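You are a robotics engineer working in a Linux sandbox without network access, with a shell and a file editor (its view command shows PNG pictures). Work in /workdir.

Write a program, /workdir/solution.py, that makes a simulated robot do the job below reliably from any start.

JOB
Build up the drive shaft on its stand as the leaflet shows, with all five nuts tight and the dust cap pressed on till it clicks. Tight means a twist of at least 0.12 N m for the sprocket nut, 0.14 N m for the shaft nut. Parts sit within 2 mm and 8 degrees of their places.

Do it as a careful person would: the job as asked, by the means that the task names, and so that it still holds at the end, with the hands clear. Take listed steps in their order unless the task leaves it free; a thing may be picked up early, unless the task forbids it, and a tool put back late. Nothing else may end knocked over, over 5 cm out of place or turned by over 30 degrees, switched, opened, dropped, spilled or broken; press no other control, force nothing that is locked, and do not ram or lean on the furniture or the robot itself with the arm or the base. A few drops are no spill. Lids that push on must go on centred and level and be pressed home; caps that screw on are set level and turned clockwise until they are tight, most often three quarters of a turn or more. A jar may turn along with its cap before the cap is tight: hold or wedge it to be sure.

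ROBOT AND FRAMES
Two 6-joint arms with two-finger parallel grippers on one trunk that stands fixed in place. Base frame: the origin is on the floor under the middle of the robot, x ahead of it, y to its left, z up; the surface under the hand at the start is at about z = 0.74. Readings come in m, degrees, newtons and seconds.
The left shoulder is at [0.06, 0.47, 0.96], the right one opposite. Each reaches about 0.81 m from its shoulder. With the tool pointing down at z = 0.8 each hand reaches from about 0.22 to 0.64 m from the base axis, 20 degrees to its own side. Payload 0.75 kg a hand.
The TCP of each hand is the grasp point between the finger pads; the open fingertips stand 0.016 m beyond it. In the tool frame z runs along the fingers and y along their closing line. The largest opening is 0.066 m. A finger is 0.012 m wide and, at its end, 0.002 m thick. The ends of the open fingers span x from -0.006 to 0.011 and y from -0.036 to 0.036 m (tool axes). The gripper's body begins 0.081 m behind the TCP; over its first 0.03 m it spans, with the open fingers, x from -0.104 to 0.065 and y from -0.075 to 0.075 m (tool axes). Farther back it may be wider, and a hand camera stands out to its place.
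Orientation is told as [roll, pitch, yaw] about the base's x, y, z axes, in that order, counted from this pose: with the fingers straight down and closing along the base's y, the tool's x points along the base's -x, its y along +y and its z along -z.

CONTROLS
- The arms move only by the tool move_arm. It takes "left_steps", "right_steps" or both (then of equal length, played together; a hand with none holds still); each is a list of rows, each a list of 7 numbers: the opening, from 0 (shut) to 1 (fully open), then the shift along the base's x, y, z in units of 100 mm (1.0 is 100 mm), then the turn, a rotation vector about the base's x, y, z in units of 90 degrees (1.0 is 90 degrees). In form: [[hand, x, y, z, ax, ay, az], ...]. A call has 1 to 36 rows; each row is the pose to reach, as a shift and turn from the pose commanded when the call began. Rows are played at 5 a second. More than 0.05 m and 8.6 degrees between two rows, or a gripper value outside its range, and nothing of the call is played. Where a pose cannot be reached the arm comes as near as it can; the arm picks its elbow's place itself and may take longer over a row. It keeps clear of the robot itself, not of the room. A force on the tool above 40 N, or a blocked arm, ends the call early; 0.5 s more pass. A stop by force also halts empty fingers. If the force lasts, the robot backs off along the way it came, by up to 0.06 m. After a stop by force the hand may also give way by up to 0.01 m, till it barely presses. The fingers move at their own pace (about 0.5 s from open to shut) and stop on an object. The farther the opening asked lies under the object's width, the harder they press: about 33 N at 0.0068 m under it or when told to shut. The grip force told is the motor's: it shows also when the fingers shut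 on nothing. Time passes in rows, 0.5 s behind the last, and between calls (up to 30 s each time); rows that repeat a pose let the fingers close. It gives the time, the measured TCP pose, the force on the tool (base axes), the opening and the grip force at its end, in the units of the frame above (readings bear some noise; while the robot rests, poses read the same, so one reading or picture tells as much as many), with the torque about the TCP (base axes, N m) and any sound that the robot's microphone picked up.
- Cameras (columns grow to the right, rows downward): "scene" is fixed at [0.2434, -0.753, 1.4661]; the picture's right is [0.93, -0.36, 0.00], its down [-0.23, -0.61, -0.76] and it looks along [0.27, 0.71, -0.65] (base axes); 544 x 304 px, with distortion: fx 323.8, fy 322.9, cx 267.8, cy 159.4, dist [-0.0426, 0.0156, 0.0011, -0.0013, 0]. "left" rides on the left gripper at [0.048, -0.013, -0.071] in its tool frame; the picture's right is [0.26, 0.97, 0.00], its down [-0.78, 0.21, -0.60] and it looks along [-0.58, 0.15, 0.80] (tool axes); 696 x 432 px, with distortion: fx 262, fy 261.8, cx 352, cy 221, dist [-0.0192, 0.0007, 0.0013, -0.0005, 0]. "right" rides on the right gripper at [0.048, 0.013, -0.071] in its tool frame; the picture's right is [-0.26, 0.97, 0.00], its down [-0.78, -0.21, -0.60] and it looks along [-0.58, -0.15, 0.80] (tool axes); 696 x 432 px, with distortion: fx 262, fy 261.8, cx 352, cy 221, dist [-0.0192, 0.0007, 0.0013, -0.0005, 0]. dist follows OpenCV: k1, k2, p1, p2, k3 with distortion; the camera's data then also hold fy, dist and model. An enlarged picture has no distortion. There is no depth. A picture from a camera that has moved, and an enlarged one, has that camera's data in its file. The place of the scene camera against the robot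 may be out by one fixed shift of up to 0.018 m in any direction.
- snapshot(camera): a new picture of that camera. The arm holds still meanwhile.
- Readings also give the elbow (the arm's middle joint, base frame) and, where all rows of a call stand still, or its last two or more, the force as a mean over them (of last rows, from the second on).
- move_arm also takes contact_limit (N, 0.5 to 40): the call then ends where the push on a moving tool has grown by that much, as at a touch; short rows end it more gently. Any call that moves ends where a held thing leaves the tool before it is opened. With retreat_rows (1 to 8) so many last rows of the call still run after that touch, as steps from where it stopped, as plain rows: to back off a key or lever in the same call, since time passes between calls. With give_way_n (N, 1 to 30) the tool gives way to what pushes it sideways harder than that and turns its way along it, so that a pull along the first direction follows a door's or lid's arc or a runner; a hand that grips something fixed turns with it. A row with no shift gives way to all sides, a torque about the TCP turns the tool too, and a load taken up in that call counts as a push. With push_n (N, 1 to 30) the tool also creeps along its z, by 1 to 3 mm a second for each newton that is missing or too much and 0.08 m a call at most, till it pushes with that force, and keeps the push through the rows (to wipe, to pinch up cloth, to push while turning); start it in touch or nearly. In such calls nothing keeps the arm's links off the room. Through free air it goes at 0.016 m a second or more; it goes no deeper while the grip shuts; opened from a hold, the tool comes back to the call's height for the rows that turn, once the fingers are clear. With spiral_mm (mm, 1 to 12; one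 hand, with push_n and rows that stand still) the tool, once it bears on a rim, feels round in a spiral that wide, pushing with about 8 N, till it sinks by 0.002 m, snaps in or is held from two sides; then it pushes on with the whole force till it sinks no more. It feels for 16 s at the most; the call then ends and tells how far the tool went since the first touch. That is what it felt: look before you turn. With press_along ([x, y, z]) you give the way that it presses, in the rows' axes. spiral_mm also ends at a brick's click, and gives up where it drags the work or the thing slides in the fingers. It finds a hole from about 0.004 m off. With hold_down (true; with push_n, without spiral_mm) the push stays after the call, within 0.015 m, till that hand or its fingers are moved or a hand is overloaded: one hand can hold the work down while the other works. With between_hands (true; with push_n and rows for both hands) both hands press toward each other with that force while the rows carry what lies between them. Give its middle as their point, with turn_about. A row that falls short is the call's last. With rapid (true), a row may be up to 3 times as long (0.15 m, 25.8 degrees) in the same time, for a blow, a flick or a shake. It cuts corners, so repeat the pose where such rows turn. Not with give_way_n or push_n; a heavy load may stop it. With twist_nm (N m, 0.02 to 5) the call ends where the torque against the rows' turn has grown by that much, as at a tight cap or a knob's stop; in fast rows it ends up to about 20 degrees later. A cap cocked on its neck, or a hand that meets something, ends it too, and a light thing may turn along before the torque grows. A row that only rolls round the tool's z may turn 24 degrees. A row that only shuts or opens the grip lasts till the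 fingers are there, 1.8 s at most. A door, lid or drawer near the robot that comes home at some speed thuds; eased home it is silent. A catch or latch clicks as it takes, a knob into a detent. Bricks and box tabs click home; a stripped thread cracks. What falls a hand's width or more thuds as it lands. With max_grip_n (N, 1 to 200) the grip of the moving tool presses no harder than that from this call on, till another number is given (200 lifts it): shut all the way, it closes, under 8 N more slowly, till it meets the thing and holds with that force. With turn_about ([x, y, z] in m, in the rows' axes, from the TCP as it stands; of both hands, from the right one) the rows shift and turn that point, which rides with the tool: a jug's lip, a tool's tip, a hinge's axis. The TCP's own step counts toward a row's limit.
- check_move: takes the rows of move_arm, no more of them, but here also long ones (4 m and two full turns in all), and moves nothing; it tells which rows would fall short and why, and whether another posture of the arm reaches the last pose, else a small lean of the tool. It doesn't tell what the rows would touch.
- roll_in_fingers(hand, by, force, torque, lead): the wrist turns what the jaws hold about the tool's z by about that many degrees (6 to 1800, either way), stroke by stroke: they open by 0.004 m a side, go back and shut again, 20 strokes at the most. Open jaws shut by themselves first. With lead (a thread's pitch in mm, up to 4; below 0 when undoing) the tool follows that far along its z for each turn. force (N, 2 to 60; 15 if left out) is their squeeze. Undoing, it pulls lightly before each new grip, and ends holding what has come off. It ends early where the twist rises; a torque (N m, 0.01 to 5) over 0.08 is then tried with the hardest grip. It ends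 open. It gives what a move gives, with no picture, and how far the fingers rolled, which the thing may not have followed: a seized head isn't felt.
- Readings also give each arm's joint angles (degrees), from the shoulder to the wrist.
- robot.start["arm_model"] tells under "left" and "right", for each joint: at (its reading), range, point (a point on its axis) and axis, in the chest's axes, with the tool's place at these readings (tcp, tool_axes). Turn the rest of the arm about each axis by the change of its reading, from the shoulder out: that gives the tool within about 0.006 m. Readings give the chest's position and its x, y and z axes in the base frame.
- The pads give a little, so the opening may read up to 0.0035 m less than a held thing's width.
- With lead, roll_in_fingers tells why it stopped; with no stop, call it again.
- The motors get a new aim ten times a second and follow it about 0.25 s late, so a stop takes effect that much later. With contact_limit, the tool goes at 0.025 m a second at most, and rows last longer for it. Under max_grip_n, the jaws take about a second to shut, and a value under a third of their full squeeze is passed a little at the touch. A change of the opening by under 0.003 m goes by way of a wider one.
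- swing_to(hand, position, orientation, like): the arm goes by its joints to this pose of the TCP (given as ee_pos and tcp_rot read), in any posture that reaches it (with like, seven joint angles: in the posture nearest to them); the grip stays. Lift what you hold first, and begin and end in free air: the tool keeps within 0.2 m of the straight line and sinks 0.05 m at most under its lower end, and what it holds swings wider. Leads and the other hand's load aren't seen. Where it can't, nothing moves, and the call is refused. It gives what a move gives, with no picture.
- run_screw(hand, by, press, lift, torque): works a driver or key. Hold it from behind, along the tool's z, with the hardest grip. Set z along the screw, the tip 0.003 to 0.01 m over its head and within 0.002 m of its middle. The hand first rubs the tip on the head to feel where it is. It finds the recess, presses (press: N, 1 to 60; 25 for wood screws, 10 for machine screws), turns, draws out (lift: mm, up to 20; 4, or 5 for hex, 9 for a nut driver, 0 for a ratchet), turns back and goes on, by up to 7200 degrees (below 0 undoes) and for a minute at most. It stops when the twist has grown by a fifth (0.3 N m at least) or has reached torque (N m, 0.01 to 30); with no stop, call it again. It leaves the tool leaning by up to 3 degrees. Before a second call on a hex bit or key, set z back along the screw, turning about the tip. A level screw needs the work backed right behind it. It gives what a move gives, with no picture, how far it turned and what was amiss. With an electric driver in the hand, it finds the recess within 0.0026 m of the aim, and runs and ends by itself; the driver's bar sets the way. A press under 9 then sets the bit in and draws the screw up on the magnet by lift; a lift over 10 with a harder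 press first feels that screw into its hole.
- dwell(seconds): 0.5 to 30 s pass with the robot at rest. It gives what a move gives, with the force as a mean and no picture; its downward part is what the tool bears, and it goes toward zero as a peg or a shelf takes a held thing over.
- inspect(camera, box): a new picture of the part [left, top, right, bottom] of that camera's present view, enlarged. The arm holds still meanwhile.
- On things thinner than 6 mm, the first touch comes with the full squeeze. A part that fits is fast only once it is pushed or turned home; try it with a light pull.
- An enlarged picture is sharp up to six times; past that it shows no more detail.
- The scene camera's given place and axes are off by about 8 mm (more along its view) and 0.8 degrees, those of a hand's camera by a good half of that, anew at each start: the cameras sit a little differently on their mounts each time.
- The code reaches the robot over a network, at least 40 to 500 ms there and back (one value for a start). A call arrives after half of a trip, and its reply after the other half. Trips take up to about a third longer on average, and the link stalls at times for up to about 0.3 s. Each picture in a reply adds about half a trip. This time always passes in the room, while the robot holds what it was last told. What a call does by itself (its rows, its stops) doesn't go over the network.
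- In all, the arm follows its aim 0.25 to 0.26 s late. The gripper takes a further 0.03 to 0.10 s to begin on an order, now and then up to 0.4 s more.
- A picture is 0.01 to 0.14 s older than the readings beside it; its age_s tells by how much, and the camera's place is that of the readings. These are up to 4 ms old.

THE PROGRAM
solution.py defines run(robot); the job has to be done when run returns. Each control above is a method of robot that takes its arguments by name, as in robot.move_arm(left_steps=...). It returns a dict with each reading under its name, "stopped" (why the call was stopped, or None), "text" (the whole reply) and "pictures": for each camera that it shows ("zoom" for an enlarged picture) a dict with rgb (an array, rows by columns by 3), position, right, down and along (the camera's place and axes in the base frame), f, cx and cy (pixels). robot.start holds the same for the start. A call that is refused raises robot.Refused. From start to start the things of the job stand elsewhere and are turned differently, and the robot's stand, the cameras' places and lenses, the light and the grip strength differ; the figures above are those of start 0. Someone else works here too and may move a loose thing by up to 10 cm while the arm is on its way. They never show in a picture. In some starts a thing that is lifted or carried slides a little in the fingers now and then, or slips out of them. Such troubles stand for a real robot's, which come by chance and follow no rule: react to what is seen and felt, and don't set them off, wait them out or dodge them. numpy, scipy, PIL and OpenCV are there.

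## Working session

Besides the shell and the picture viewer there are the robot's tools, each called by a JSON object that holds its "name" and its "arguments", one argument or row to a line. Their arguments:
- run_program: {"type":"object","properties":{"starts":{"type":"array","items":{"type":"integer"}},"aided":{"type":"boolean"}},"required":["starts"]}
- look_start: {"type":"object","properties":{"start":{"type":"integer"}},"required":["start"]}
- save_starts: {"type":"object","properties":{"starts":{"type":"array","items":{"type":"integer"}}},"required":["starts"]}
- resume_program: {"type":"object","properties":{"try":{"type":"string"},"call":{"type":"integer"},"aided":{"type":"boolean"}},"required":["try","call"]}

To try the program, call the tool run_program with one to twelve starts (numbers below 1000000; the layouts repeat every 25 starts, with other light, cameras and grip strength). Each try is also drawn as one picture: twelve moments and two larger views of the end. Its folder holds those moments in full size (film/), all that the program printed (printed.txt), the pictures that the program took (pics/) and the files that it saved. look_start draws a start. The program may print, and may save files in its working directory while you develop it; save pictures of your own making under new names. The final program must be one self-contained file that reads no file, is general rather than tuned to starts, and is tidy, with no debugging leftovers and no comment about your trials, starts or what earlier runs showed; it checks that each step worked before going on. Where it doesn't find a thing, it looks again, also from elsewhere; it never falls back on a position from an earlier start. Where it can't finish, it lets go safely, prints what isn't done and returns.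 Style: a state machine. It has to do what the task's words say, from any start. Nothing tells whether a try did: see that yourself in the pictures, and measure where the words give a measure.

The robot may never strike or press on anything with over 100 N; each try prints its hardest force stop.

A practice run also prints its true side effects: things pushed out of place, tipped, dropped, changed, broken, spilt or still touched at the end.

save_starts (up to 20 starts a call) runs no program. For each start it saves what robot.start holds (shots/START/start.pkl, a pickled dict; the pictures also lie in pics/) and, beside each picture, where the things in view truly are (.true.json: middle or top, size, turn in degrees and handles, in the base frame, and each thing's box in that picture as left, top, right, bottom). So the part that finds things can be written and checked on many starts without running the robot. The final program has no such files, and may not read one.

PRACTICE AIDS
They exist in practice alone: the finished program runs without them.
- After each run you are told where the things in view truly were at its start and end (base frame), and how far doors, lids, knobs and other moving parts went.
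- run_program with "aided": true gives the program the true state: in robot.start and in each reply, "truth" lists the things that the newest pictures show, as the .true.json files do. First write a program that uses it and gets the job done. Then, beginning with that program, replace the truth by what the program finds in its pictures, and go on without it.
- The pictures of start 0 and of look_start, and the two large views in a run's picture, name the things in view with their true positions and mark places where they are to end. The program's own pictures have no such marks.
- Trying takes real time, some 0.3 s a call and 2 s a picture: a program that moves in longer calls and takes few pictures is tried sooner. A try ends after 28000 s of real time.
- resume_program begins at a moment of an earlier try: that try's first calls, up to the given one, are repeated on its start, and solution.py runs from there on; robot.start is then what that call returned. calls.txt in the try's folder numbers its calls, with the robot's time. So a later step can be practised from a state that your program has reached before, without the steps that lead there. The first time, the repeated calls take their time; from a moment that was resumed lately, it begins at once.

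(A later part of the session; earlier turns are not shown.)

{"name": "run_program", "arguments": {
  "starts": [12,13,14,15,16,17,18,19,20,21,22,23],
  "aided": false
}}

```text
start 12: the program ran to its end; ended at 1939 s after 1186 calls; force stops 0; side effects: none; picture: runs/039_start12/film.png
truly, at the start (base frame, m): ball bearing middle [0.689, 0.207, 0.753], turned -109.0 degrees; short spacer middle [0.517, 0.169, 0.757], turned -178.0 degrees; red disc hub middle [0.595, 0.211, 0.762], turned -66.0 degrees; brake disc middle [0.67, 0.346, 0.758], turned 82.0 degrees; clamp plate middle [0.473, 0.362, 0.757], turned 47.0 degrees; long spacer middle [0.315, 0.246, 0.751], turned 140.0 degrees; ball bearing middle [0.399, 0.078, 0.757], turned 178.0 degrees; short spacer middle [0.356, 0.313, 0.757], turned -122.0 degrees; blue sprocket hub middle [0.566, -0.086, 0.762], turned -98.0 degrees; chain sprocket middle [0.559, -0.314, 0.756], turned 180.0 degrees; shaft washer middle [0.39, -0.109, 0.76], turned -99.0 degrees; sprocket nut middle [0.318, -0.225, 0.749], turned -178.0 degrees; sprocket nut middle [0.443, -0.089, 0.763], turned 102.0 degrees; sprocket nut middle [0.636, -0.201, 0.763], turned -22.0 degrees; sprocket nut middle [0.447, -0.32, 0.752], turned 130.0 degrees; shaft nut middle [0.446, -0.141, 0.756], turned -6.0 degrees
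truly, at the end (base frame, m): ball bearing middle [0.548, 0.062, 0.865], turned -171.0 degrees; short spacer middle [0.549, 0.062, 0.797], turned -165.0 degrees; red disc hub middle [0.548, 0.062, 0.814], turned -93.0 degrees; brake disc middle [0.548, 0.062, 0.817], turned -3.0 degrees; clamp plate middle [0.549, 0.062, 0.831], turned 119.0 degrees; long spacer middle [0.549, 0.062, 0.848], turned -128.0 degrees; ball bearing middle [0.549, 0.061, 0.785], turned 71.0 degrees; short spacer middle [0.548, 0.062, 0.877], turned -81.0 degrees; blue sprocket hub middle [0.548, 0.062, 0.894], turned -94.0 degrees; chain sprocket middle [0.549, 0.062, 0.897], turned -94.0 degrees; shaft washer middle [0.548, 0.062, 0.907], turned -79.0 degrees; sprocket nut middle [0.551, 0.1, 0.905], turned -138.0 degrees; sprocket nut middle [0.586, 0.059, 0.905], turned 103.0 degrees; sprocket nut middle [0.511, 0.065, 0.905], turned -41.0 degrees; sprocket nut middle [0.546, 0.024, 0.905], turned 73.0 degrees; dust cap middle [0.548, 0.062, 0.921], turned 173.0 degrees
The drive shaft is built up, its five nuts are tight and the dust cap has clicked home.

start 13: the program ran to its end; ended at 1879 s after 1005 calls; force stops 0; side effects: none; picture: runs/039_start13/film.png
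truly, at the start (base frame, m): ball bearing middle [0.333, 0.015, 0.757], turned -40.0 degrees; short spacer middle [0.266, -0.093, 0.746], turned 121.0 degrees; red disc hub middle [0.591, 0.154, 0.762], turned -114.0 degrees; brake disc middle [0.609, 0.348, 0.758], turned 97.0 degrees; clamp plate middle [0.39, 0.246, 0.757], turned 122.0 degrees; long spacer middle [0.316, 0.292, 0.762], turned -139.0 degrees; ball bearing middle [0.361, 0.354, 0.757], turned -138.0 degrees; short spacer middle [0.272, 0.08, 0.746], turned -66.0 degrees; blue sprocket hub middle [0.613, -0.173, 0.762], turned 139.0 degrees; chain sprocket middle [0.518, -0.387, 0.754], turned 78.0 degrees; shaft washer middle [0.34, -0.159, 0.76], turned -99.0 degrees; sprocket nut middle [0.615, -0.027, 0.763], turned -23.0 degrees; sprocket nut middle [0.451, -0.249, 0.763], turned 147.0 degrees; sprocket nut middle [0.516, -0.288, 0.763], turned 65.0 degrees; sprocket nut middle [0.39, -0.031, 0.763], turned -123.0 degrees; shaft nut middle [0.332, -0.385, 0.745], turned -149.0 degrees
truly, at the end (base frame, m): ball bearing middle [0.5, 0.011, 0.785], turned -70.0 degrees; short spacer middle [0.5, 0.011, 0.877], turned -152.0 degrees; red disc hub middle [0.5, 0.011, 0.814], turned -88.0 degrees; brake disc middle [0.501, 0.011, 0.817], turned 2.0 degrees; clamp plate middle [0.5, 0.011, 0.831], turned 68.0 degrees; long spacer middle [0.5, 0.011, 0.848], turned 129.0 degrees; ball bearing middle [0.5, 0.011, 0.865], turned 118.0 degrees; short spacer middle [0.5, 0.011, 0.797], turned 84.0 degrees; blue sprocket hub middle [0.5, 0.011, 0.894], turned 86.0 degrees; chain sprocket middle [0.5, 0.011, 0.897], turned 176.0 degrees; shaft washer middle [0.5, 0.012, 0.907], turned -27.0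 degrees; sprocket nut middle [0.498, -0.027, 0.905], turned -51.0 degrees; sprocket nut middle [0.502, 0.049, 0.905], turned -106.0 degrees; sprocket nut middle [0.462, 0.014, 0.905], turned 138.0 degrees; sprocket nut middle [0.538, 0.009, 0.905], turned -39.0 degrees; dust cap middle [0.5, 0.011, 0.921], turned -62.0 degrees
The drive shaft is built up, its five nuts are tight and the dust cap has clicked home.

start 14: the program ran to its end; ended at 940 s after 631 calls; force stops 0; side effects: none; picture: runs/039_start14/film.png
truly, at the start (base frame, m): ball bearing middle [0.497, 0.449, 0.746], turned 122.0 degrees; short spacer middle [0.283, -0.119, 0.753], turned -123.0 degrees; red disc hub middle [0.568, -0.149, 0.762], turned -150.0 degrees; brake disc middle [0.524, 0.324, 0.758], turned 19.0 degrees; clamp plate middle [0.421, 0.184, 0.757], turned -90.0 degrees; long spacer middle [0.352, 0.284, 0.762], turned 154.0 degrees; ball bearing middle [0.341, 0.035, 0.757], turned 173.0 degrees; short spacer middle [0.645, 0.269, 0.752], turned 85.0 degrees; blue sprocket hub middle [0.301, -0.313, 0.762], turned -177.0 degrees; chain sprocket middle [0.572, -0.365, 0.756], turned 88.0 degrees; shaft washer middle [0.34, -0.159, 0.76], turned -99.0 degrees; sprocket nut middle [0.342, -0.067, 0.763], turned -135.0 degrees; sprocket nut middle [0.616, 0.074, 0.763], turned 129.0 degrees; sprocket nut middle [0.648, -0.138, 0.752], turned 113.0 degrees; sprocket nut middle [0.426, -0.375, 0.752], turned 164.0 degrees; shaft nut middle [0.384, -0.047, 0.756], turned -59.0 degrees
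truly, at the end (base frame, m): ball bearing middle [0.497, 0.449, 0.746], turned 122.0 degrees; short spacer middle [0.5, 0.011, 0.797], turned 127.0 degrees; red disc hub middle [0.5, 0.011, 0.814], turned -88.0 degrees; brake disc middle [0.5, 0.011, 0.817], turned -88.0 degrees; clamp plate middle [0.499, 0.011, 0.831], turned 149.0 degrees; long spacer middle [0.352, 0.284, 0.762], turned 154.0 degrees; ball bearing middle [0.5, 0.011, 0.785], turned 135.0 degrees; short spacer middle [0.645, 0.269, 0.752], turned 85.0 degrees; blue sprocket hub middle [0.301, -0.313, 0.762], turned -177.0 degrees; chain sprocket middle [0.572, -0.365, 0.756], turned 88.0 degrees; shaft washer middle [0.34, -0.159, 0.76], turned -99.0 degrees; sprocket nut middle [0.342, -0.067, 0.763], turned -135.0 degrees; sprocket nut middle [0.616, 0.074, 0.763], turned 129.0 degrees; sprocket nut middle [0.648, -0.138, 0.752], turned 113.0 degrees; sprocket nut middle [0.426, -0.375, 0.752], turned 164.0 degrees; shaft nut middle [0.384, -0.047, 0.756], turned -59.0 degrees
Trouble in clearing the left arm: row 1 steps farther than a row can; nothing moved.
Trouble in clearing the left arm: row 1 steps farther than a row can; nothing moved.
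Trouble in clearing the left arm: row 1 steps farther than a row can; nothing moved.
Trouble in clearing the left arm: row 1 steps farther than a row can; nothing moved.
Stopped, as row 1 steps farther than a row can; nothing moved. Not done: long spacer, ball bearing, short spacer, blue sprocket hub, chain sprocket, sprocket nut, sprocket nut, sprocket nut, sprocket nut, shaft washer, shaft nut, dust cap.

start 15: the program ran to its end; ended at 1926 s after 1012 calls; force stops 0; side effects: none; picture: runs/039_start15/film.png
truly, at the start (base frame, m): ball bearing middle [0.345, 0.059, 0.757], turned -57.0 degrees; short spacer middle [0.268, 0.251, 0.746], turned -172.0 degrees; red disc hub middle [0.636, 0.042, 0.761], turned 43.0 degrees; brake disc middle [0.616, 0.292, 0.758], turned 164.0 degrees; clamp plate middle [0.361, 0.257, 0.757], turned -122.0 degrees; long spacer middle [0.444, 0.175, 0.762], turned 135.0 degrees; ball bearing middle [0.408, 0.338, 0.752], turned -77.0 degrees; short spacer middle [0.283, 0.121, 0.753], turned 148.0 degrees; blue sprocket hub middle [0.606, -0.217, 0.762], turned 134.0 degrees; chain sprocket middle [0.53, -0.385, 0.758], turned -9.0 degrees; shaft washer middle [0.34, -0.209, 0.76], turned -99.0 degrees; sprocket nut middle [0.393, -0.196, 0.763], turned 6.0 degrees; sprocket nut middle [0.31, -0.041, 0.763], turned -142.0 degrees; sprocket nut middle [0.263, -0.125, 0.752], turned 152.0 degrees; sprocket nut middle [0.36, -0.398, 0.763], turned -140.0 degrees; shaft nut middle [0.406, -0.287, 0.756], turned 84.0 degrees
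truly, at the end (base frame, m): ball bearing middle [0.5, -0.038, 0.785], turned -67.0 degrees; short spacer middle [0.5, -0.038, 0.877], turned -49.0 degrees; red disc hub middle [0.5, -0.038, 0.814], turned 86.0 degrees; brake disc middle [0.5, -0.038, 0.817], turned 86.0 degrees; clamp plate middle [0.5, -0.038, 0.831], turned -33.0 degrees; long spacer middle [0.5, -0.038, 0.848], turned -157.0 degrees; ball bearing middle [0.5, -0.038, 0.865], turned 163.0 degrees; short spacer middle [0.5, -0.038, 0.797], turned -104.0 degrees; blue sprocket hub middle [0.5, -0.038, 0.894], turned 86.0 degrees; chain sprocket middle [0.5, -0.038, 0.897], turned 86.0 degrees; shaft washer middle [0.5, -0.038, 0.906], turned -48.0 degrees; sprocket nut middle [0.462, -0.035, 0.905], turned -44.0 degrees; sprocket nut middle [0.538, -0.04, 0.905], turned -111.0 degrees; sprocket nut middle [0.503, 0.0, 0.905], turned -139.0 degrees; sprocket nut middle [0.498, -0.076, 0.905], turned -51.0 degrees; dust cap middle [0.5, -0.038, 0.921], turned 114.0 degrees
The drive shaft is built up, its five nuts are tight and the dust cap has clicked home.

start 16: the program ran to its end; ended at 2501 s after 891 calls; force stops 0; side effects: shaft end nut is still touched; picture: runs/039_start16/film.png
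truly, at the start (base frame, m): ball bearing middle [0.486, 0.008, 0.757], turned -76.0 degrees; short spacer middle [0.375, -0.012, 0.752], turned -91.0 degrees; red disc hub middle [0.406, 0.247, 0.762], turned -60.0 degrees; brake disc middle [0.673, 0.295, 0.758], turned 86.0 degrees; clamp plate middle [0.444, 0.096, 0.757], turned 86.0 degrees; long spacer middle [0.436, 0.354, 0.762], turned -31.0 degrees; ball bearing middle [0.527, 0.338, 0.757], turned -122.0 degrees; short spacer middle [0.537, 0.236, 0.757], turned -123.0 degrees; blue sprocket hub middle [0.65, -0.144, 0.762], turned -71.0 degrees; chain sprocket middle [0.595, -0.394, 0.754], turned -65.0 degrees; shaft washer middle [0.44, -0.159, 0.76], turned -99.0 degrees; sprocket nut middle [0.471, -0.359, 0.752], turned -121.0 degrees; sprocket nut middle [0.435, -0.06, 0.763], turned 142.0 degrees; sprocket nut middle [0.656, -0.251, 0.763], turned 124.0 degrees; sprocket nut middle [0.403, -0.261, 0.763], turned 43.0 degrees; shaft nut middle [0.396, -0.304, 0.756], turned -127.0 degrees
truly, at the end (base frame, m): ball bearing middle [0.6, 0.011, 0.865], turned -36.0 degrees; short spacer middle [0.6, 0.011, 0.877], turned -5.0 degrees; red disc hub middle [0.6, 0.011, 0.814], turned 86.0 degrees; brake disc middle [0.6, 0.011, 0.817], turned 86.0 degrees; clamp plate middle [0.6, 0.011, 0.831], turned 101.0 degrees; long spacer middle [0.599, 0.011, 0.848], turned 59.0 degrees; ball bearing middle [0.6, 0.011, 0.785], turned -37.0 degrees; short spacer middle [0.6, 0.011, 0.797], turned 146.0 degrees; blue sprocket hub middle [0.6, 0.011, 0.894], turned -91.0 degrees; chain sprocket middle [0.599, 0.012, 0.897], turned -1.0 degrees; shaft washer middle [0.569, 0.301, 0.752], turned 26.0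 degrees; sprocket nut middle [0.471, -0.359, 0.752], turned -121.0 degrees; sprocket nut middle [0.512, -0.082, 0.763], turned 56.0 degrees; sprocket nut middle [0.656, -0.251, 0.763], turned 124.0 degrees; sprocket nut middle [0.403, -0.261, 0.763], turned 43.0 degrees; shaft nut middle [0.411, 0.011, 0.789], turned -165.0 degrees
CRASH Traceback (most recent call last):
  File "solution.py", line 2940, in run
    job.run()
    ~~~~~~~^^
  File "solution.py", line 2616, in run
    enter(self, state)  # dev
    ~~~~~^^^^^^^^^^^^^
  File "solution.py", line 2917, in enter
    if Dev.t>LIMIT: raise RuntimeError('dev time limit')
                    ^^^^^^^^^^^^^^^^^^^^^^^^^^^^^^^^^^^^
RuntimeError: dev time limit

start 17: the program ran to its end; ended at 1793 s after 1000 calls; force stops 0; side effects: none; picture: runs/039_start17/film.png
truly, at the start (base frame, m): ball bearing middle [0.362, 0.154, 0.757], turned -174.0 degrees; short spacer middle [0.51, 0.277, 0.757], turned -160.0 degrees; red disc hub middle [0.625, 0.267, 0.762], turned -169.0 degrees; brake disc middle [0.521, 0.466, 0.758], turned 68.0 degrees; clamp plate middle [0.294, 0.17, 0.757], turned -7.0 degrees; long spacer middle [0.6, 0.136, 0.762], turned -148.0 degrees; ball bearing middle [0.474, 0.329, 0.757], turned 83.0 degrees; short spacer middle [0.305, 0.316, 0.757], turned -172.0 degrees; blue sprocket hub middle [0.55, -0.044, 0.762], turned -71.0 degrees; chain sprocket middle [0.625, -0.195, 0.758], turned 102.0 degrees; shaft washer middle [0.34, -0.059, 0.76], turned -99.0 degrees; sprocket nut middle [0.623, 0.045, 0.763], turned 141.0 degrees; sprocket nut middle [0.264, 0.042, 0.748], turned 99.0 degrees; sprocket nut middle [0.261, -0.181, 0.748], turned -91.0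 degrees; sprocket nut middle [0.444, 0.006, 0.763], turned 95.0 degrees; shaft nut middle [0.267, -0.045, 0.745], turned -92.0 degrees
truly, at the end (base frame, m): ball bearing middle [0.501, 0.111, 0.785], turned 55.0 degrees; red disc hub middle [0.5, 0.111, 0.814], turned 89.0 degrees; brake disc middle [0.5, 0.111, 0.817], turned -1.0 degrees; clamp plate middle [0.5, 0.111, 0.831], turned 45.0 degrees; long spacer middle [0.5, 0.111, 0.848], turned -138.0 degrees; ball bearing middle [0.5, 0.111, 0.865], turned 120.0 degrees; short spacer middle [0.5, 0.111, 0.877], turned -91.0 degrees; blue sprocket hub middle [0.5, 0.111, 0.894], turned -93.0 degrees; chain sprocket middle [0.501, 0.11, 0.897], turned 87.0 degrees; shaft washer middle [0.501, 0.111, 0.907], turned -36.0 degrees; sprocket nut middle [0.538, 0.108, 0.905], turned 48.0 degrees; sprocket nut middle [0.503, 0.149, 0.905], turned -122.0 degrees; sprocket nut middle [0.498, 0.073, 0.905], turned 57.0 degrees; sprocket nut middle [0.462, 0.113, 0.905], turned 52.0 degrees; shaft nut middle [0.5, 0.111, 0.913], turned 114.0 degrees; dust cap middle [0.5, 0.111, 0.921], turned 105.0 degrees
The drive shaft is built up, its five nuts are tight and the dust cap has clicked home.

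start 18: the program ran to its end; ended at 2029 s after 1055 calls; force stops 0; side effects: none; picture: runs/039_start18/film.png
truly, at the start (base frame, m): ball bearing middle [0.333, 0.321, 0.757], turned -144.0 degrees; short spacer middle [0.423, 0.244, 0.757], turned 47.0 degrees; red disc hub middle [0.552, 0.145, 0.762], turned 176.0 degrees; brake disc middle [0.568, 0.364, 0.758], turned 6.0 degrees; clamp plate middle [0.313, 0.203, 0.757], turned -77.0 degrees; long spacer middle [0.647, 0.169, 0.751], turned 89.0 degrees; ball bearing middle [0.297, 0.121, 0.757], turned -172.0 degrees; short spacer middle [0.348, 0.396, 0.746], turned 133.0 degrees; blue sprocket hub middle [0.55, -0.144, 0.762], turned -71.0 degrees; chain sprocket middle [0.438, -0.333, 0.758], turned -45.0 degrees; shaft washer middle [0.34, -0.159, 0.76], turned -99.0 degrees; sprocket nut middle [0.276, -0.155, 0.752], turned 87.0 degrees; sprocket nut middle [0.271, -0.095, 0.752], turned -86.0 degrees; sprocket nut middle [0.377, 0.023, 0.763], turned -41.0 degrees; sprocket nut middle [0.317, -0.285, 0.763], turned -88.0 degrees; shaft nut middle [0.41, -0.044, 0.756], turned 158.0 degrees
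truly, at the end (base frame, m): ball bearing middle [0.5, 0.011, 0.865], turned 121.0 degrees; short spacer middle [0.5, 0.011, 0.797], turned -3.0 degrees; red disc hub middle [0.5, 0.011, 0.814], turned 87.0 degrees; brake disc middle [0.501, 0.01, 0.817], turned -93.0 degrees; clamp plate middle [0.5, 0.011, 0.831], turned 30.0 degrees; long spacer middle [0.5, 0.011, 0.848], turned 58.0 degrees; ball bearing middle [0.501, 0.011, 0.785], turned 178.0 degrees; short spacer middle [0.5, 0.011, 0.877], turned 14.0 degrees; blue sprocket hub middle [0.5, 0.011, 0.894], turned -94.0 degrees; chain sprocket middle [0.5, 0.01, 0.897], turned -94.0 degrees; shaft washer middle [0.5, 0.011, 0.906], turned -46.0 degrees; sprocket nut middle [0.498, -0.027, 0.905], turned -56.0 degrees; sprocket nut middle [0.462, 0.013, 0.905], turned -12.0 degrees; sprocket nut middle [0.538, 0.008, 0.905], turned -75.0 degrees; sprocket nut middle [0.503, 0.049, 0.905], turned -170.0 degrees; shaft nut middle [0.5, 0.011, 0.912], turned -174.0 degrees
The drive shaft is built up, its five nuts are tight and the dust cap has clicked home.

start 19: the program ran to its end; ended at 1638 s after 962 calls; force stops 0; side effects: none; picture: runs/039_start19/film.png
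truly, at the start (base frame, m): ball bearing middle [0.648, 0.307, 0.752], turned -74.0 degrees; short spacer middle [0.324, 0.06, 0.757], turned -124.0 degrees; red disc hub middle [0.376, 0.417, 0.762], turned 73.0 degrees; brake disc middle [0.524, 0.431, 0.758], turned -106.0 degrees; clamp plate middle [0.651, 0.182, 0.751], turned 86.0 degrees; long spacer middle [0.579, 0.259, 0.762], turned -51.0 degrees; ball bearing middle [0.284, 0.428, 0.755], turned -144.0 degrees; short spacer middle [0.359, 0.29, 0.757], turned 92.0 degrees; blue sprocket hub middle [0.589, -0.131, 0.762], turned 93.0 degrees; chain sprocket middle [0.499, -0.286, 0.754], turned 93.0 degrees; shaft washer middle [0.34, -0.059, 0.76], turned -99.0 degrees; sprocket nut middle [0.432, -0.135, 0.763], turned 160.0 degrees; sprocket nut middle [0.329, -0.225, 0.763], turned -81.0 degrees; sprocket nut middle [0.405, 0.185, 0.763], turned 1.0 degrees; sprocket nut middle [0.37, -0.138, 0.763], turned 84.0 degrees; shaft nut middle [0.367, 0.083, 0.756], turned 89.0 degrees
truly, at the end (base frame, m): ball bearing middle [0.501, 0.11, 0.785], turned -154.0 degrees; short spacer middle [0.501, 0.11, 0.797], turned -34.0 degrees; red disc hub middle [0.501, 0.111, 0.814], turned 92.0 degrees; brake disc middle [0.501, 0.11, 0.817], turned 92.0 degrees; clamp plate middle [0.501, 0.11, 0.831], turned 35.0 degrees; ball bearing middle [0.501, 0.111, 0.865], turned 11.0 degrees; short spacer middle [0.501, 0.111, 0.877], turned 157.0 degrees; blue sprocket hub middle [0.501, 0.111, 0.894], turned 86.0 degrees; chain sprocket middle [0.501, 0.111, 0.897], turned -4.0 degrees; shaft washer middle [0.501, 0.11, 0.906], turned -61.0 degrees; sprocket nut middle [0.504, 0.148, 0.905], turned -146.0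 degrees; sprocket nut middle [0.499, 0.073, 0.905], turned -160.0 degrees; sprocket nut middle [0.539, 0.108, 0.905], turned 47.0 degrees; sprocket nut middle [0.463, 0.113, 0.905], turned 109.0 degrees; shaft nut middle [0.501, 0.11, 0.912], turned 117.0 degrees; dust cap middle [0.501, 0.11, 0.921], turned -63.0 degrees
The drive shaft is built up, its five nuts are tight and the dust cap has clicked home.

start 20: the program ran to its end; ended at 1865 s after 1074 calls; force stops 0; side effects: none; picture: runs/039_start20/film.png
truly, at the start (base frame, m): ball bearing middle [0.391, -0.042, 0.757], turned 137.0 degrees; short spacer middle [0.408, 0.28, 0.757], turned 106.0 degrees; red disc hub middle [0.514, 0.22, 0.762], turned -20.0 degrees; brake disc middle [0.612, 0.354, 0.758], turned -101.0 degrees; clamp plate middle [0.676, -0.1, 0.746], turned 176.0 degrees; long spacer middle [0.341, 0.35, 0.762], turned -127.0 degrees; ball bearing middle [0.312, 0.146, 0.757], turned 55.0 degrees; short spacer middle [0.507, 0.125, 0.757], turned 106.0 degrees; blue sprocket hub middle [0.468, -0.165, 0.762], turned 66.0 degrees; chain sprocket middle [0.58, -0.356, 0.757], turned 113.0 degrees; shaft washer middle [0.34, -0.159, 0.76], turned -99.0 degrees; sprocket nut middle [0.408, -0.37, 0.749], turned -88.0 degrees; sprocket nut middle [0.596, 0.049, 0.763], turned 173.0 degrees; sprocket nut middle [0.328, -0.015, 0.763], turned -115.0 degrees; sprocket nut middle [0.31, -0.22, 0.763], turned -129.0 degrees; shaft nut middle [0.342, -0.338, 0.756], turned 131.0 degrees
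truly, at the end (base frame, m): ball bearing middle [0.5, 0.012, 0.865], turned 107.0 degrees; short spacer middle [0.5, 0.012, 0.877], turned 10.0 degrees; red disc hub middle [0.499, 0.012, 0.814], turned -92.0 degrees; brake disc middle [0.499, 0.011, 0.817], turned -92.0 degrees; clamp plate middle [0.5, 0.012, 0.831], turned -117.0 degrees; long spacer middle [0.5, 0.012, 0.848], turned 144.0 degrees; ball bearing middle [0.5, 0.012, 0.785], turned 34.0 degrees; short spacer middle [0.5, 0.012, 0.797], turned 75.0 degrees; blue sprocket hub middle [0.499, 0.012, 0.894], turned 86.0 degrees; chain sprocket middle [0.5, 0.012, 0.897], turned 87.0 degrees; shaft washer middle [0.499, 0.012, 0.906], turned -75.0 degrees; sprocket nut middle [0.497, -0.026, 0.905], turned -164.0 degrees; sprocket nut middle [0.502, 0.05, 0.905], turned -116.0 degrees; sprocket nut middle [0.537, 0.01, 0.905], turned -144.0 degrees; sprocket nut middle [0.461, 0.014, 0.905], turned 138.0 degrees; shaft nut middle [0.499, 0.012, 0.912], turned 69.0 degrees
The drive shaft is built up, its five nuts are tight and the dust cap has clicked home.

start 21: the program ran to its end; ended at 2101 s after 1259 calls; force stops 0; side effects: none; picture: runs/039_start21/film.png
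truly, at the start (base frame, m): ball bearing middle [0.34, 0.106, 0.757], turned -123.0 degrees; short spacer middle [0.462, 0.191, 0.757], turned -158.0 degrees; red disc hub middle [0.633, -0.071, 0.761], turned 153.0 degrees; brake disc middle [0.613, 0.258, 0.758], turned -105.0 degrees; clamp plate middle [0.418, 0.086, 0.757], turned -33.0 degrees; long spacer middle [0.304, 0.238, 0.762], turned 170.0 degrees; ball bearing middle [0.45, 0.262, 0.757], turned 98.0 degrees; short spacer middle [0.267, -0.103, 0.746], turned -84.0 degrees; blue sprocket hub middle [0.386, -0.455, 0.751], turned 104.0 degrees; chain sprocket middle [0.619, -0.334, 0.758], turned 11.0 degrees; shaft washer middle [0.34, -0.209, 0.76], turned -99.0 degrees; sprocket nut middle [0.334, -0.366, 0.763], turned 166.0 degrees; sprocket nut middle [0.528, -0.189, 0.763], turned -44.0 degrees; sprocket nut middle [0.413, -0.166, 0.763], turned -45.0 degrees; sprocket nut middle [0.498, -0.352, 0.763], turned 159.0 degrees; shaft nut middle [0.586, -0.477, 0.745], turned -169.0 degrees
truly, at the end (base frame, m): ball bearing middle [0.499, -0.038, 0.785], turned -53.0 degrees; short spacer middle [0.499, -0.038, 0.797], turned -118.0 degrees; red disc hub middle [0.499, -0.038, 0.814], turned 92.0 degrees; brake disc middle [0.499, -0.038, 0.817], turned -88.0 degrees; clamp plate middle [0.499, -0.038, 0.831], turned 18.0 degrees; long spacer middle [0.499, -0.038, 0.848], turned 176.0 degrees; ball bearing middle [0.499, -0.038, 0.865], turned 148.0 degrees; short spacer middle [0.499, -0.038, 0.877], turned 171.0 degrees; blue sprocket hub middle [0.499, -0.038, 0.894], turned 87.0 degrees; chain sprocket middle [0.499, -0.038, 0.897], turned -4.0 degrees; shaft washer middle [0.499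, -0.038, 0.906], turned -84.0 degrees; sprocket nut middle [0.497, -0.076, 0.905], turned -115.0 degrees; sprocket nut middle [0.537, -0.04, 0.905], turned -112.0 degrees; sprocket nut middle [0.501, 0.0, 0.905], turned -103.0 degrees; sprocket nut middle [0.461, -0.036, 0.905], turned 131.0 degrees; dust cap middle [0.499, -0.038, 0.921], turned -69.0 degrees
The drive shaft is built up, its five nuts are tight and the dust cap has clicked home.

start 22: the program ran to its end; ended at 2088 s after 1172 calls; force stops 0; side effects: none; picture: runs/039_start22/film.png
truly, at the start (base frame, m): ball bearing middle [0.39, 0.329, 0.754], turned -126.0 degrees; short spacer middle [0.387, -0.028, 0.757], turned 153.0 degrees; red disc hub middle [0.678, 0.095, 0.762], turned 115.0 degrees; brake disc middle [0.665, 0.29, 0.758], turned -33.0 degrees; clamp plate middle [0.448, -0.01, 0.757], turned -91.0 degrees; long spacer middle [0.599, 0.069, 0.762], turned -166.0 degrees; ball bearing middle [0.399, 0.172, 0.757], turned -105.0 degrees; short spacer middle [0.427, -0.082, 0.757], turned -64.0 degrees; blue sprocket hub middle [0.6, -0.194, 0.762], turned -71.0 degrees; chain sprocket middle [0.592, -0.421, 0.755], turned -93.0 degrees; shaft washer middle [0.39, -0.209, 0.76], turned -99.0 degrees; sprocket nut middle [0.313, 0.071, 0.749], turned -177.0 degrees; sprocket nut middle [0.314, -0.32, 0.752], turned 50.0 degrees; sprocket nut middle [0.698, -0.237, 0.752], turned 174.0 degrees; sprocket nut middle [0.442, -0.235, 0.763], turned 126.0 degrees; shaft nut middle [0.483, -0.289, 0.756], turned 66.0 degrees
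truly, at the end (base frame, m): ball bearing middle [0.551, -0.038, 0.785], turned 67.0 degrees; short spacer middle [0.552, -0.038, 0.797], turned -149.0 degrees; red disc hub middle [0.551, -0.039, 0.814], turned 91.0 degrees; brake disc middle [0.551, -0.039, 0.817], turned 1.0 degrees; clamp plate middle [0.551, -0.039, 0.831], turned -81.0 degrees; long spacer middle [0.551, -0.039, 0.848], turned -141.0 degrees; ball bearing middle [0.551, -0.039, 0.865], turned 173.0 degrees; blue sprocket hub middle [0.551, -0.038, 0.894], turned -93.0 degrees; chain sprocket middle [0.551, -0.038, 0.897], turned -3.0 degrees; shaft washer middle [0.551, -0.038, 0.907], turned 156.0 degrees; sprocket nut middle [0.549, -0.076, 0.905], turned -112.0 degrees; sprocket nut middle [0.553, 0.0, 0.905], turned -51.0 degrees; sprocket nut middle [0.513, -0.037, 0.905], turned -170.0 degrees; sprocket nut middle [0.589, -0.04, 0.905], turned 71.0 degrees; dust cap middle [0.551, -0.038, 0.921], turned 134.0 degrees
The drive shaft is built up, its five nuts are tight and the dust cap has clicked home.

start 23: the program ran to its end; ended at 2137 s after 1002 calls; force stops 3, the hardest at 40 N; side effects: none; picture: runs/039_start23/film.png
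truly, at the start (base frame, m): ball bearing middle [0.313, 0.398, 0.757], turned 49.0 degrees; short spacer middle [0.268, -0.015, 0.746], turned 58.0 degrees; red disc hub middle [0.593, 0.264, 0.762], turned 97.0 degrees; brake disc middle [0.611, 0.45, 0.758], turned -44.0 degrees; clamp plate middle [0.38, 0.261, 0.757], turned -46.0 degrees; long spacer middle [0.291, 0.22, 0.762], turned -118.0 degrees; ball bearing middle [0.646, 0.17, 0.752], turned 179.0 degrees; short spacer middle [0.503, 0.337, 0.757], turned 102.0 degrees; blue sprocket hub middle [0.635, 0.008, 0.761], turned 73.0 degrees; chain sprocket middle [0.514, -0.275, 0.755], turned 178.0 degrees; shaft washer middle [0.34, -0.059, 0.76], turned -99.0 degrees; sprocket nut middle [0.451, -0.076, 0.763], turned -6.0 degrees; sprocket nut middle [0.492, -0.02, 0.763], turned -6.0 degrees; sprocket nut middle [0.405, 0.139, 0.763], turned 78.0 degrees; sprocket nut middle [0.559, -0.107, 0.763], turned 161.0 degrees; shaft nut middle [0.343, 0.071, 0.756], turned -155.0 degrees
truly, at the end (base frame, m): ball bearing middle [0.501, 0.11, 0.865], turned -69.0 degrees; short spacer middle [0.501, 0.11, 0.877], turned 162.0 degrees; red disc hub middle [0.501, 0.11, 0.814], turned 88.0 degrees; brake disc middle [0.501, 0.11, 0.817], turned -92.0 degrees; clamp plate middle [0.501, 0.11, 0.831], turned -167.0 degrees; long spacer middle [0.501, 0.11, 0.848], turned 8.0 degrees; ball bearing middle [0.501, 0.11, 0.785], turned -139.0 degrees; short spacer middle [0.501, 0.11, 0.797], turned 60.0 degrees; blue sprocket hub middle [0.501, 0.11, 0.894], turned 86.0 degrees; chain sprocket middle [0.501, 0.11, 0.897], turned -94.0 degrees; shaft washer middle [0.501, 0.11, 0.906], turned -89.0 degrees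; sprocket nut middle [0.539, 0.107, 0.905], turned -3.0 degrees; sprocket nut middle [0.504, 0.148, 0.905], turned 0.0 degrees; sprocket nut middle [0.463, 0.112, 0.905], turned 40.0 degrees; sprocket nut middle [0.499, 0.072, 0.905], turned 136.0 degrees; shaft nut middle [0.501, 0.11, 0.913], turned -115.0 degrees
The drive shaft is built up, its five nuts are tight and the dust cap has clicked home.
```

```bash
cd /workdir; for s in 12 13 15 17 18 19 20 21 22 23; do echo "== $s"; grep -h "TROUBLE\|CRASH\|HEARD" runs/039_start$s/log.txt | cut -c1-170 | sed 's/the force on the tool.*//'; done; echo; echo == 14; grep -n "TROUBLE" runs/039_start14/log.txt | head -8 | cut -c1-250
```

```text
== 12
432 685s TROUBLE Trouble a finger has caught beside the sprocket nut @ screw:2772 screw_down:2583 spin_down:2529 swing_back:2508
439 695s TROUBLE Trouble a finger has caught beside the sprocket nut @ screw:2772 screw_down:2583 spin_down:2529 swing_back:2508
446 705s TROUBLE Trouble a finger has caught beside the sprocket nut @ screw:2772 screw_down:2583 spin_down:2529 swing_back:2508
1181 1929s HEARD snap
== 13
674 1250s TROUBLE Lost the sprocket nut is not where it was @ approach:2683 confirm_take:2143
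1000 1869s HEARD snap
== 15
322 583s TROUBLE Lost the sprocket nut is not where it was @ approach:2683 confirm_take:2143
1007 1917s HEARD snap
== 17
599 1030s TROUBLE Trouble the left arm cannot draw back @ approach:2683 confirm_take:2137 travel:1407 park:1422
995 1783s HEARD snap
== 18
321 606s TROUBLE Trouble the chain sprocket is not seen on its seat @ check:2752 measure_mounted:2450
1050 2019s HEARD snap
== 19
288 507s TROUBLE Lost the chain sprocket is not where it was @ approach:2683 confirm_take:2143
957 1629s HEARD snap
== 20
906 1563s TROUBLE Caught the shaft nut sticks on its way down @ mount:2728 lower:2371
1069 1856s HEARD snap
== 21
428 680s TROUBLE Lost the long spacer is not where it was @ approach:2683 confirm_take:2143
1049 1740s TROUBLE Lost the shaft nut is not where it was @ approach:2683 confirm_take:2143
1254 2090s HEARD snap
== 22
366 652s TROUBLE Trouble a finger has caught beside the sprocket nut @ screw:2772 screw_down:2583 spin_down:2529 swing_back:2508
537 934s TROUBLE Stopped the right arm was stopped: stopped in row 1 (right hand): the held thing left the tool; the commanded pose is now the measured one @ screw:2772 s
538 935s TROUBLE Stopped the right arm was stopped: stopped in row 1 (right hand): the held thing left the tool; the commanded pose is now the measured one @ recover:2803
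1167 2078s HEARD snap
== 23
122 272s TROUBLE Trouble the fingers do not get down beside the blue sprocket hub @ pick:2691 take_up:2171 close_on:2159
129 290s TROUBLE Trouble the fingers do not get down beside the blue sprocket hub @ pick:2691 take_up:2171 close_on:2159
132 302s TROUBLE Lost the blue sprocket hub is not where it was @ approach:2683 confirm_take:2143
150 351s TROUBLE Stopped the left arm was stopped: stopped in row 6 (left hand): 
152 355s TROUBLE Stopped the left arm was stopped: stopped in row 4 (left hand): 
154 359s TROUBLE Stopped the left arm was stopped: stopped in row 3 (left hand): 
215 505s TROUBLE Lost the clamp plate is not where it was @ approach:2683 confirm_take:2143
364 812s TROUBLE Trouble the chain sprocket has slipped from the fingers @ pick:2691 take_up:2173 measure_hold:2180
997 2127s HEARD snap

== 14
209:611 916s TROUBLE Stopped the left arm was stopped: left hand out of reach, approached as far as the arm can @ search:2645 survey:1889 travel:1407 park:1423 follow:899 send:877
213:612 918s TROUBLE Stopped the left arm was stopped: left hand out of reach, approached as far as the arm can @ search:2645 survey:1889 travel:1413 follow:899 send:877
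217:613 918s TROUBLE Refused row 1 steps farther than a row can; nothing moved @ search:2645 survey:1889 travel:1413 follow:899 send:870 call:2873 call:67 _answer:53
222:614 918s TROUBLE Refused row 1 steps farther than a row can; nothing moved @ preview:2674 find_stand_again:2326 travel:1413 follow:899 send:870 call:2873 call:67 _answer:53
227:615 918s TROUBLE Refused row 1 steps farther than a row can; nothing moved @ approach:2683 confirm_take:2137 travel:1413 follow:899 send:870 call:2873 call:67 _answer:53
232:616 918s TROUBLE Refused row 1 steps farther than a row can; nothing moved @ approach:2683 confirm_take:2137 travel:1413 follow:899 send:870 call:2873 call:67 _answer:53
237:617 918s TROUBLE Refused row 1 steps farther than a row can; nothing moved @ approach:2683 confirm_take:2137 travel:1413 follow:899 send:870 call:2873 call:67 _answer:53
242:618 918s TROUBLE Refused row 1 steps farther than a row can; nothing moved @ approach:2683 confirm_take:2137 travel:1413 follow:899 send:870 call:2873 call:67 _answer:53
```

```bash
cd /workdir && grep -h "TROUBLE\|CRASH\|HEARD\|[0-9]s plan " runs/039_start16/log.txt | cut -c1-170 | head -70
```

```text
121 225s plan ball bearing 1.39 left 50.00 [530.5 335.8 757.0] None
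156 296s plan short spacer 1.30 left 45.00 [540.2 233.1 757.0] None
181 344s plan red disc hub 1.79 left 50.00 [409.1 244.8 762.0] None
210 410s plan brake disc 2.61 left 50.00 [676.1 292.1 758.5] None
237 458s plan clamp plate 1.48 right 50.00 [445.6 93.5 756.9] None
268 517s plan long spacer 1.34 left 50.00 [440.3 352.0 762.0] None
292 568s plan ball bearing 1.02 left 45.00 [487.8 5.5 757.0] None
317 614s plan short spacer 3.74 left 50.00 [376.1 -13.4 752.5] None
344 663s plan blue sprocket hub 1.64 right 50.00 [650.7 -147.7 762.0] None
370 711s plan chain sprocket 4.80 right 30.00 [595.6 -397.2 751.7] [441.5 38.5 751.0]
384 743s plan chain sprocket 1.80 left 50.00 [442.5 37.8 758.5] None
406 787s plan shaft nut 3.89 right 15.00 [396.2 -306.2 755.8] [411.4 8.6 751.0]
420 845s plan shaft washer 17.23 right 30.00 [441.3 -161.2 760.5] [481.4 -1.6 751.0]
434 900s plan shaft washer 22.64 left 15.00 [483.3 -2.9 752.5] [572.6 298.0 751.0]
446 952s TROUBLE Trouble the fingers have missed the shaft washer @ pick:2691 take_up:2171 close_on:2165
447 954s plan shaft washer 23.36 right 15.00 [482.9 -2.1 752.5] [481.4 -1.6 751.0]
463 1013s plan shaft washer 22.37 left 15.00 [481.7 -0.8 752.5] [572.6 298.0 751.0]
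477 1072s plan shaft nut 3.70 right 15.00 [412.4 9.4 755.8] [411.4 8.6 751.0]
491 1128s plan shaft nut 3.70 right 15.00 [410.5 8.0 755.8] [411.4 8.6 751.0]
508 1181s plan shaft nut 3.70 right 15.00 [413.2 9.5 755.8] [411.4 8.6 751.0]
525 1235s plan shaft nut 3.70 right 15.00 [411.3 9.0 755.8] [411.4 8.6 751.0]
539 1285s plan shaft nut 3.70 right 15.00 [411.8 9.0 755.8] [411.4 8.6 751.0]
555 1338s plan shaft nut 3.70 right 15.00 [412.3 7.6 755.8] [411.4 8.6 751.0]
571 1390s plan shaft nut 3.70 right 15.00 [410.6 8.0 755.8] [411.4 8.6 751.0]
585 1440s plan shaft nut 3.70 right 15.00 [412.4 8.6 755.8] [411.4 8.6 751.0]
599 1490s plan shaft nut 3.70 right 15.00 [411.9 9.0 755.8] [411.4 8.6 751.0]
613 1540s plan shaft nut 3.70 right 15.00 [412.3 9.6 755.8] [411.4 8.6 751.0]
632 1596s plan shaft nut 3.70 right 15.00 [412.8 9.2 755.8] [411.4 8.6 751.0]
648 1648s plan shaft nut 3.70 right 15.00 [410.1 7.1 755.8] [411.4 8.6 751.0]
662 1698s plan shaft nut 3.70 right 15.00 [413.5 9.8 755.8] [411.4 8.6 751.0]
679 1752s plan shaft nut 3.70 right 15.00 [412.5 10.8 755.8] [411.4 8.6 751.0]
692 1800s plan shaft nut 3.70 right 15.00 [411.5 8.6 755.8] [411.4 8.6 751.0]
707 1852s plan shaft nut 3.70 right 15.00 [411.2 8.6 755.8] [411.4 8.6 751.0]
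722 1902s plan shaft nut 3.70 right 15.00 [411.8 9.9 755.8] [411.4 8.6 751.0]
736 1952s plan shaft nut 3.70 right 15.00 [413.5 12.0 755.8] [411.4 8.6 751.0]
750 2003s plan shaft nut 3.70 right 15.00 [411.5 9.9 755.8] [411.4 8.6 751.0]
764 2052s plan shaft nut 3.70 right 15.00 [410.8 9.0 755.8] [411.4 8.6 751.0]
782 2106s plan shaft nut 3.70 right 15.00 [412.4 9.3 755.8] [411.4 8.6 751.0]
795 2154s plan shaft nut 3.70 right 15.00 [412.2 8.2 755.8] [411.4 8.6 751.0]
811 2207s plan shaft nut 3.70 right 15.00 [410.3 9.7 755.8] [411.4 8.6 751.0]
824 2256s plan shaft nut 3.70 right 15.00 [413.0 9.2 755.8] [411.4 8.6 751.0]
838 2306s plan shaft nut 3.70 right 15.00 [413.2 10.3 755.8] [411.4 8.6 751.0]
852 2355s plan shaft nut 3.70 right 15.00 [411.4 8.0 755.8] [411.4 8.6 751.0]
866 2406s plan shaft nut 3.70 right 15.00 [412.7 9.5 755.8] [411.4 8.6 751.0]
880 2456s plan shaft nut 3.70 right 15.00 [412.8 9.3 755.8] [411.4 8.6 751.0]
891 2500s CRASH Traceback (most recent call last):
```

```bash
cd /workdir && grep -v " over \| down \| settled \| closed \| free \| lower \| stack " runs/039_start14/log.txt | sed 's/ real .*//' | cut -c1-150 | awk '$1<=613' | grep -v "== \(approach\|pick\|carry\|align\|mount\|check\|advance\|preview\)\| hold \| carry \| seen \| mounted " | head -90; sed -n 1,60p src/l_survey.py
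```

```text
0 0s == calibrate 0
10 15s sight left 0.45
12 18s sight left 0.49
14 20s sight left 0.44
16 24s sight left 0.52
18 28s sight left 0.54
20 32s sight left 0.46
23 40s sight right 0.42
25 43s sight right 0.49
27 46s sight right 0.45
29 50s sight right 0.53
31 55s sight right 0.52
33 58s sight right 0.50
34 64s == plan 0
34 64s == search 0
63 99s found brake disc 0.73 [518.6 328.7 758.5] 0.00
63 99s found blue sprocket hub 0.66 [302.1 -312.4 762.0] 0.00
63 99s found red disc hub 0.64 [567.6 -145.6 762.0] 0.00
63 99s found chain sprocket 0.63 [574.8 -361.8 755.2] 8.47
63 99s found clamp plate 0.65 [416.9 186.9 756.9] 0.00
63 99s found ball bearing 0.64 [338.7 36.7 757.0] 0.00
63 99s found dust cap 0.73 [299.0 183.4 762.0] 0.00
63 99s found long spacer 0.67 [346.9 286.1 762.0] 0.00
63 99s found shaft nut 0.67 [382.5 -44.8 755.8] 0.00
63 99s found sprocket nut 0.59 [614.5 78.9 763.4] 0.00
63 99s found sprocket nut 0.58 [341.3 -65.9 763.4] 0.00
63 99s found short spacer 0.57 [283.0 -119.5 752.7] 44.09
63 99s found shaft washer 0.57 [340.1 -157.7 760.5] 0.00
63 99s found sprocket nut 0.53 [649.0 -133.3 752.4] 0.00
63 99s found sprocket nut 0.53 [427.7 -373.6 752.4] 0.00
63 99s == plan 0
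63 99s == search 0
90 159s found short spacer 0.44 [492.4 442.2 748.7] 13.84
90 159s == plan 0
90 159s == search 0
119 195s == plan 0
119 195s plan ball bearing 1.23 left 50.00 [338.7 36.7 757.0] None
148 248s == plan 1
148 248s == search 1
177 286s == plan 1
177 286s == search 1
206 327s == plan 1
206 327s == search 1
233 361s == plan 1
233 361s plan short spacer 0.76 right 45.00 [283.0 -119.5 752.7] None
258 407s == plan 2
258 407s == search 2
287 441s == plan 2
287 441s == search 2
316 485s == plan 2
316 485s == search 2
345 523s == plan 2
345 523s plan red disc hub 0.49 right 35.00 [567.6 -145.6 762.0] None
376 576s == plan 3
376 576s == search 3
405 613s == plan 3
405 613s == search 3
432 653s == plan 3
432 653s == search 3
461 692s == plan 3
461 692s plan brake disc 0.66 left 35.00 [518.6 328.7 758.5] None
487 739s == plan 4
487 739s == search 4
516 778s == plan 4
516 778s == search 4
541 816s == plan 4
541 816s == search 4
570 853s == plan 4
570 853s plan clamp plate 1.09 left 40.00 [416.9 186.9 756.9] None
596 897s == plan 5
596 897s == search 5
611 916s TROUBLE Stopped the left arm was stopped: left hand out of reach, approached as far as the arm can @ search:2645 survey:1889 travel:1407 park
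611 916s == recover 5
611 916s == plan 5
611 916s == search 5
612 918s TROUBLE Stopped the left arm was stopped: left hand out of reach, approached as far as the arm can @ search:2645 survey:1889 travel:1413 foll
612 918s == recover 5
612 918s == plan 5
612 918s == search 5
613 918s TROUBLE Refused row 1 steps farther than a row can; nothing moved @ search:2645 survey:1889 travel:1413 follow:899 send:870 call:2873 call:67
613 918s == recover 5
613 918s == plan 5
613 918s plan long spacer 0.92 left 35.00 [346.9 286.1 762.0] None


# ----------------------------------------------------------------------------
# Looking over the table
# ----------------------------------------------------------------------------

SURVEY_RADIUS = 0.11


def table_spots(cell, middle=None, radius=None):
    """Points over the table where a part may lie, all or those near a middle."""
    ahead, aside = (0.17, 0.41) if middle is None else (0.25, 0.52)
    grid = np.array(list(itertools.product(np.arange(-0.24, ahead, 0.025), np.arange(-0.5, 0.51, 0.025), [0.005])))
    grid = grid[(np.abs(grid[:, 1]) < aside) & ((grid[:, 0] < 0.17) | (np.abs(grid[:, 1]) > 0.3))]
    spots = carry(cell.board, grid)
    local = np.abs(carry(inv(cell.stand.T), spots))
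    spots = spots[(local[:, 0] > 0.07) | (local[:, 1] > 0.085)]
    return spots if middle is None else spots[np.linalg.norm((spots - middle)[:, :2], axis=1) < radius]


def lookouts(cell, spots, twist, dips):
    """Poses from which a hand's camera can look at the spots: arm, pose, target and the spots shown."""
    space, scenery, targets, found = cell.space(), cell.scenery(), [], []
    for spot in sorted(spots, key=lambda spot: norm(spot - spots.mean(0))):
        if all(norm(spot - target) > 0.09 for target in targets):
            targets.append(spot)
    for arm, target, dip, swung in itertools.product(cell.arms.values(), targets, dips, (-25, 25)):
        azimuth = heading(target - shoulder(arm.hand)) + (swung + twist) * DEG
        T = viewing_pose(arm, target, azimuth, dip * DEG, 0.33, 0, 22 * DEG)
        q = arm.model.easy_joints(T)
        if q is not None and min(space.room(arm, q, FULL_OPENING)) > 0.035:
            wide, box = arm.window(T, target, SURVEY_RADIUS)
            pixels, eye = wide.project(spots), wide.T[:3, 3]
            border = 0.025 * wide.scale_at(target)
            shown = ((pixels > box[:2] + border) & (pixels < box[2:] - border)).all(1)
            for shift in 0.015 * np.array([[1, 0, 0], [-0.5, 0.87, 0], [-0.5, -0.87, 0]]):
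                shown[shown] = in_sight(spots[shown] + shift, eye, scenery + arm.fingers(wide.frame, gap=FULL_OPENING))
            found.append((arm, T, target, shown))
    return found


def survey(cell, spots, attempt):
    """Pictures that show each of the spots twice, as far as that can be done; each attempt looks from other places."""
    options = lookouts(cell, spots, (0, 12, -12)[attempt % 3], ((55, 72), (42, 62))[attempt % 2])
    need, chosen, views = np.full(len(spots), 1.0), [], []
    while options and len(chosen) < 14:
        best = max(range(len(options)), key=lambda k: need[options[k][3]].sum())
        if len(chosen) > 1 and need[options[best][3]].sum() < 3.5:
            break
        chosen.append(options.pop(best))
        need[chosen[-1][3]] = np.where(need[chosen[-1][3]] == 1, 0.3, 0)
    for arm in sorted(cell.arms.values(), key=cell.parked):
        mine = [option for option in chosen if option[0] is arm]
        while mine:
            nearest = min(range(len(mine)), key=lambda k: np.abs(arm.joints_for(mine[k][1]) - arm.q).max())
            _, T, target, _ = mine.pop(nearest)
            cell.travel(arm, T, FULL_OPENING)
            views.append(arm.look(target, SURVEY_RADIUS))
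    return views
```

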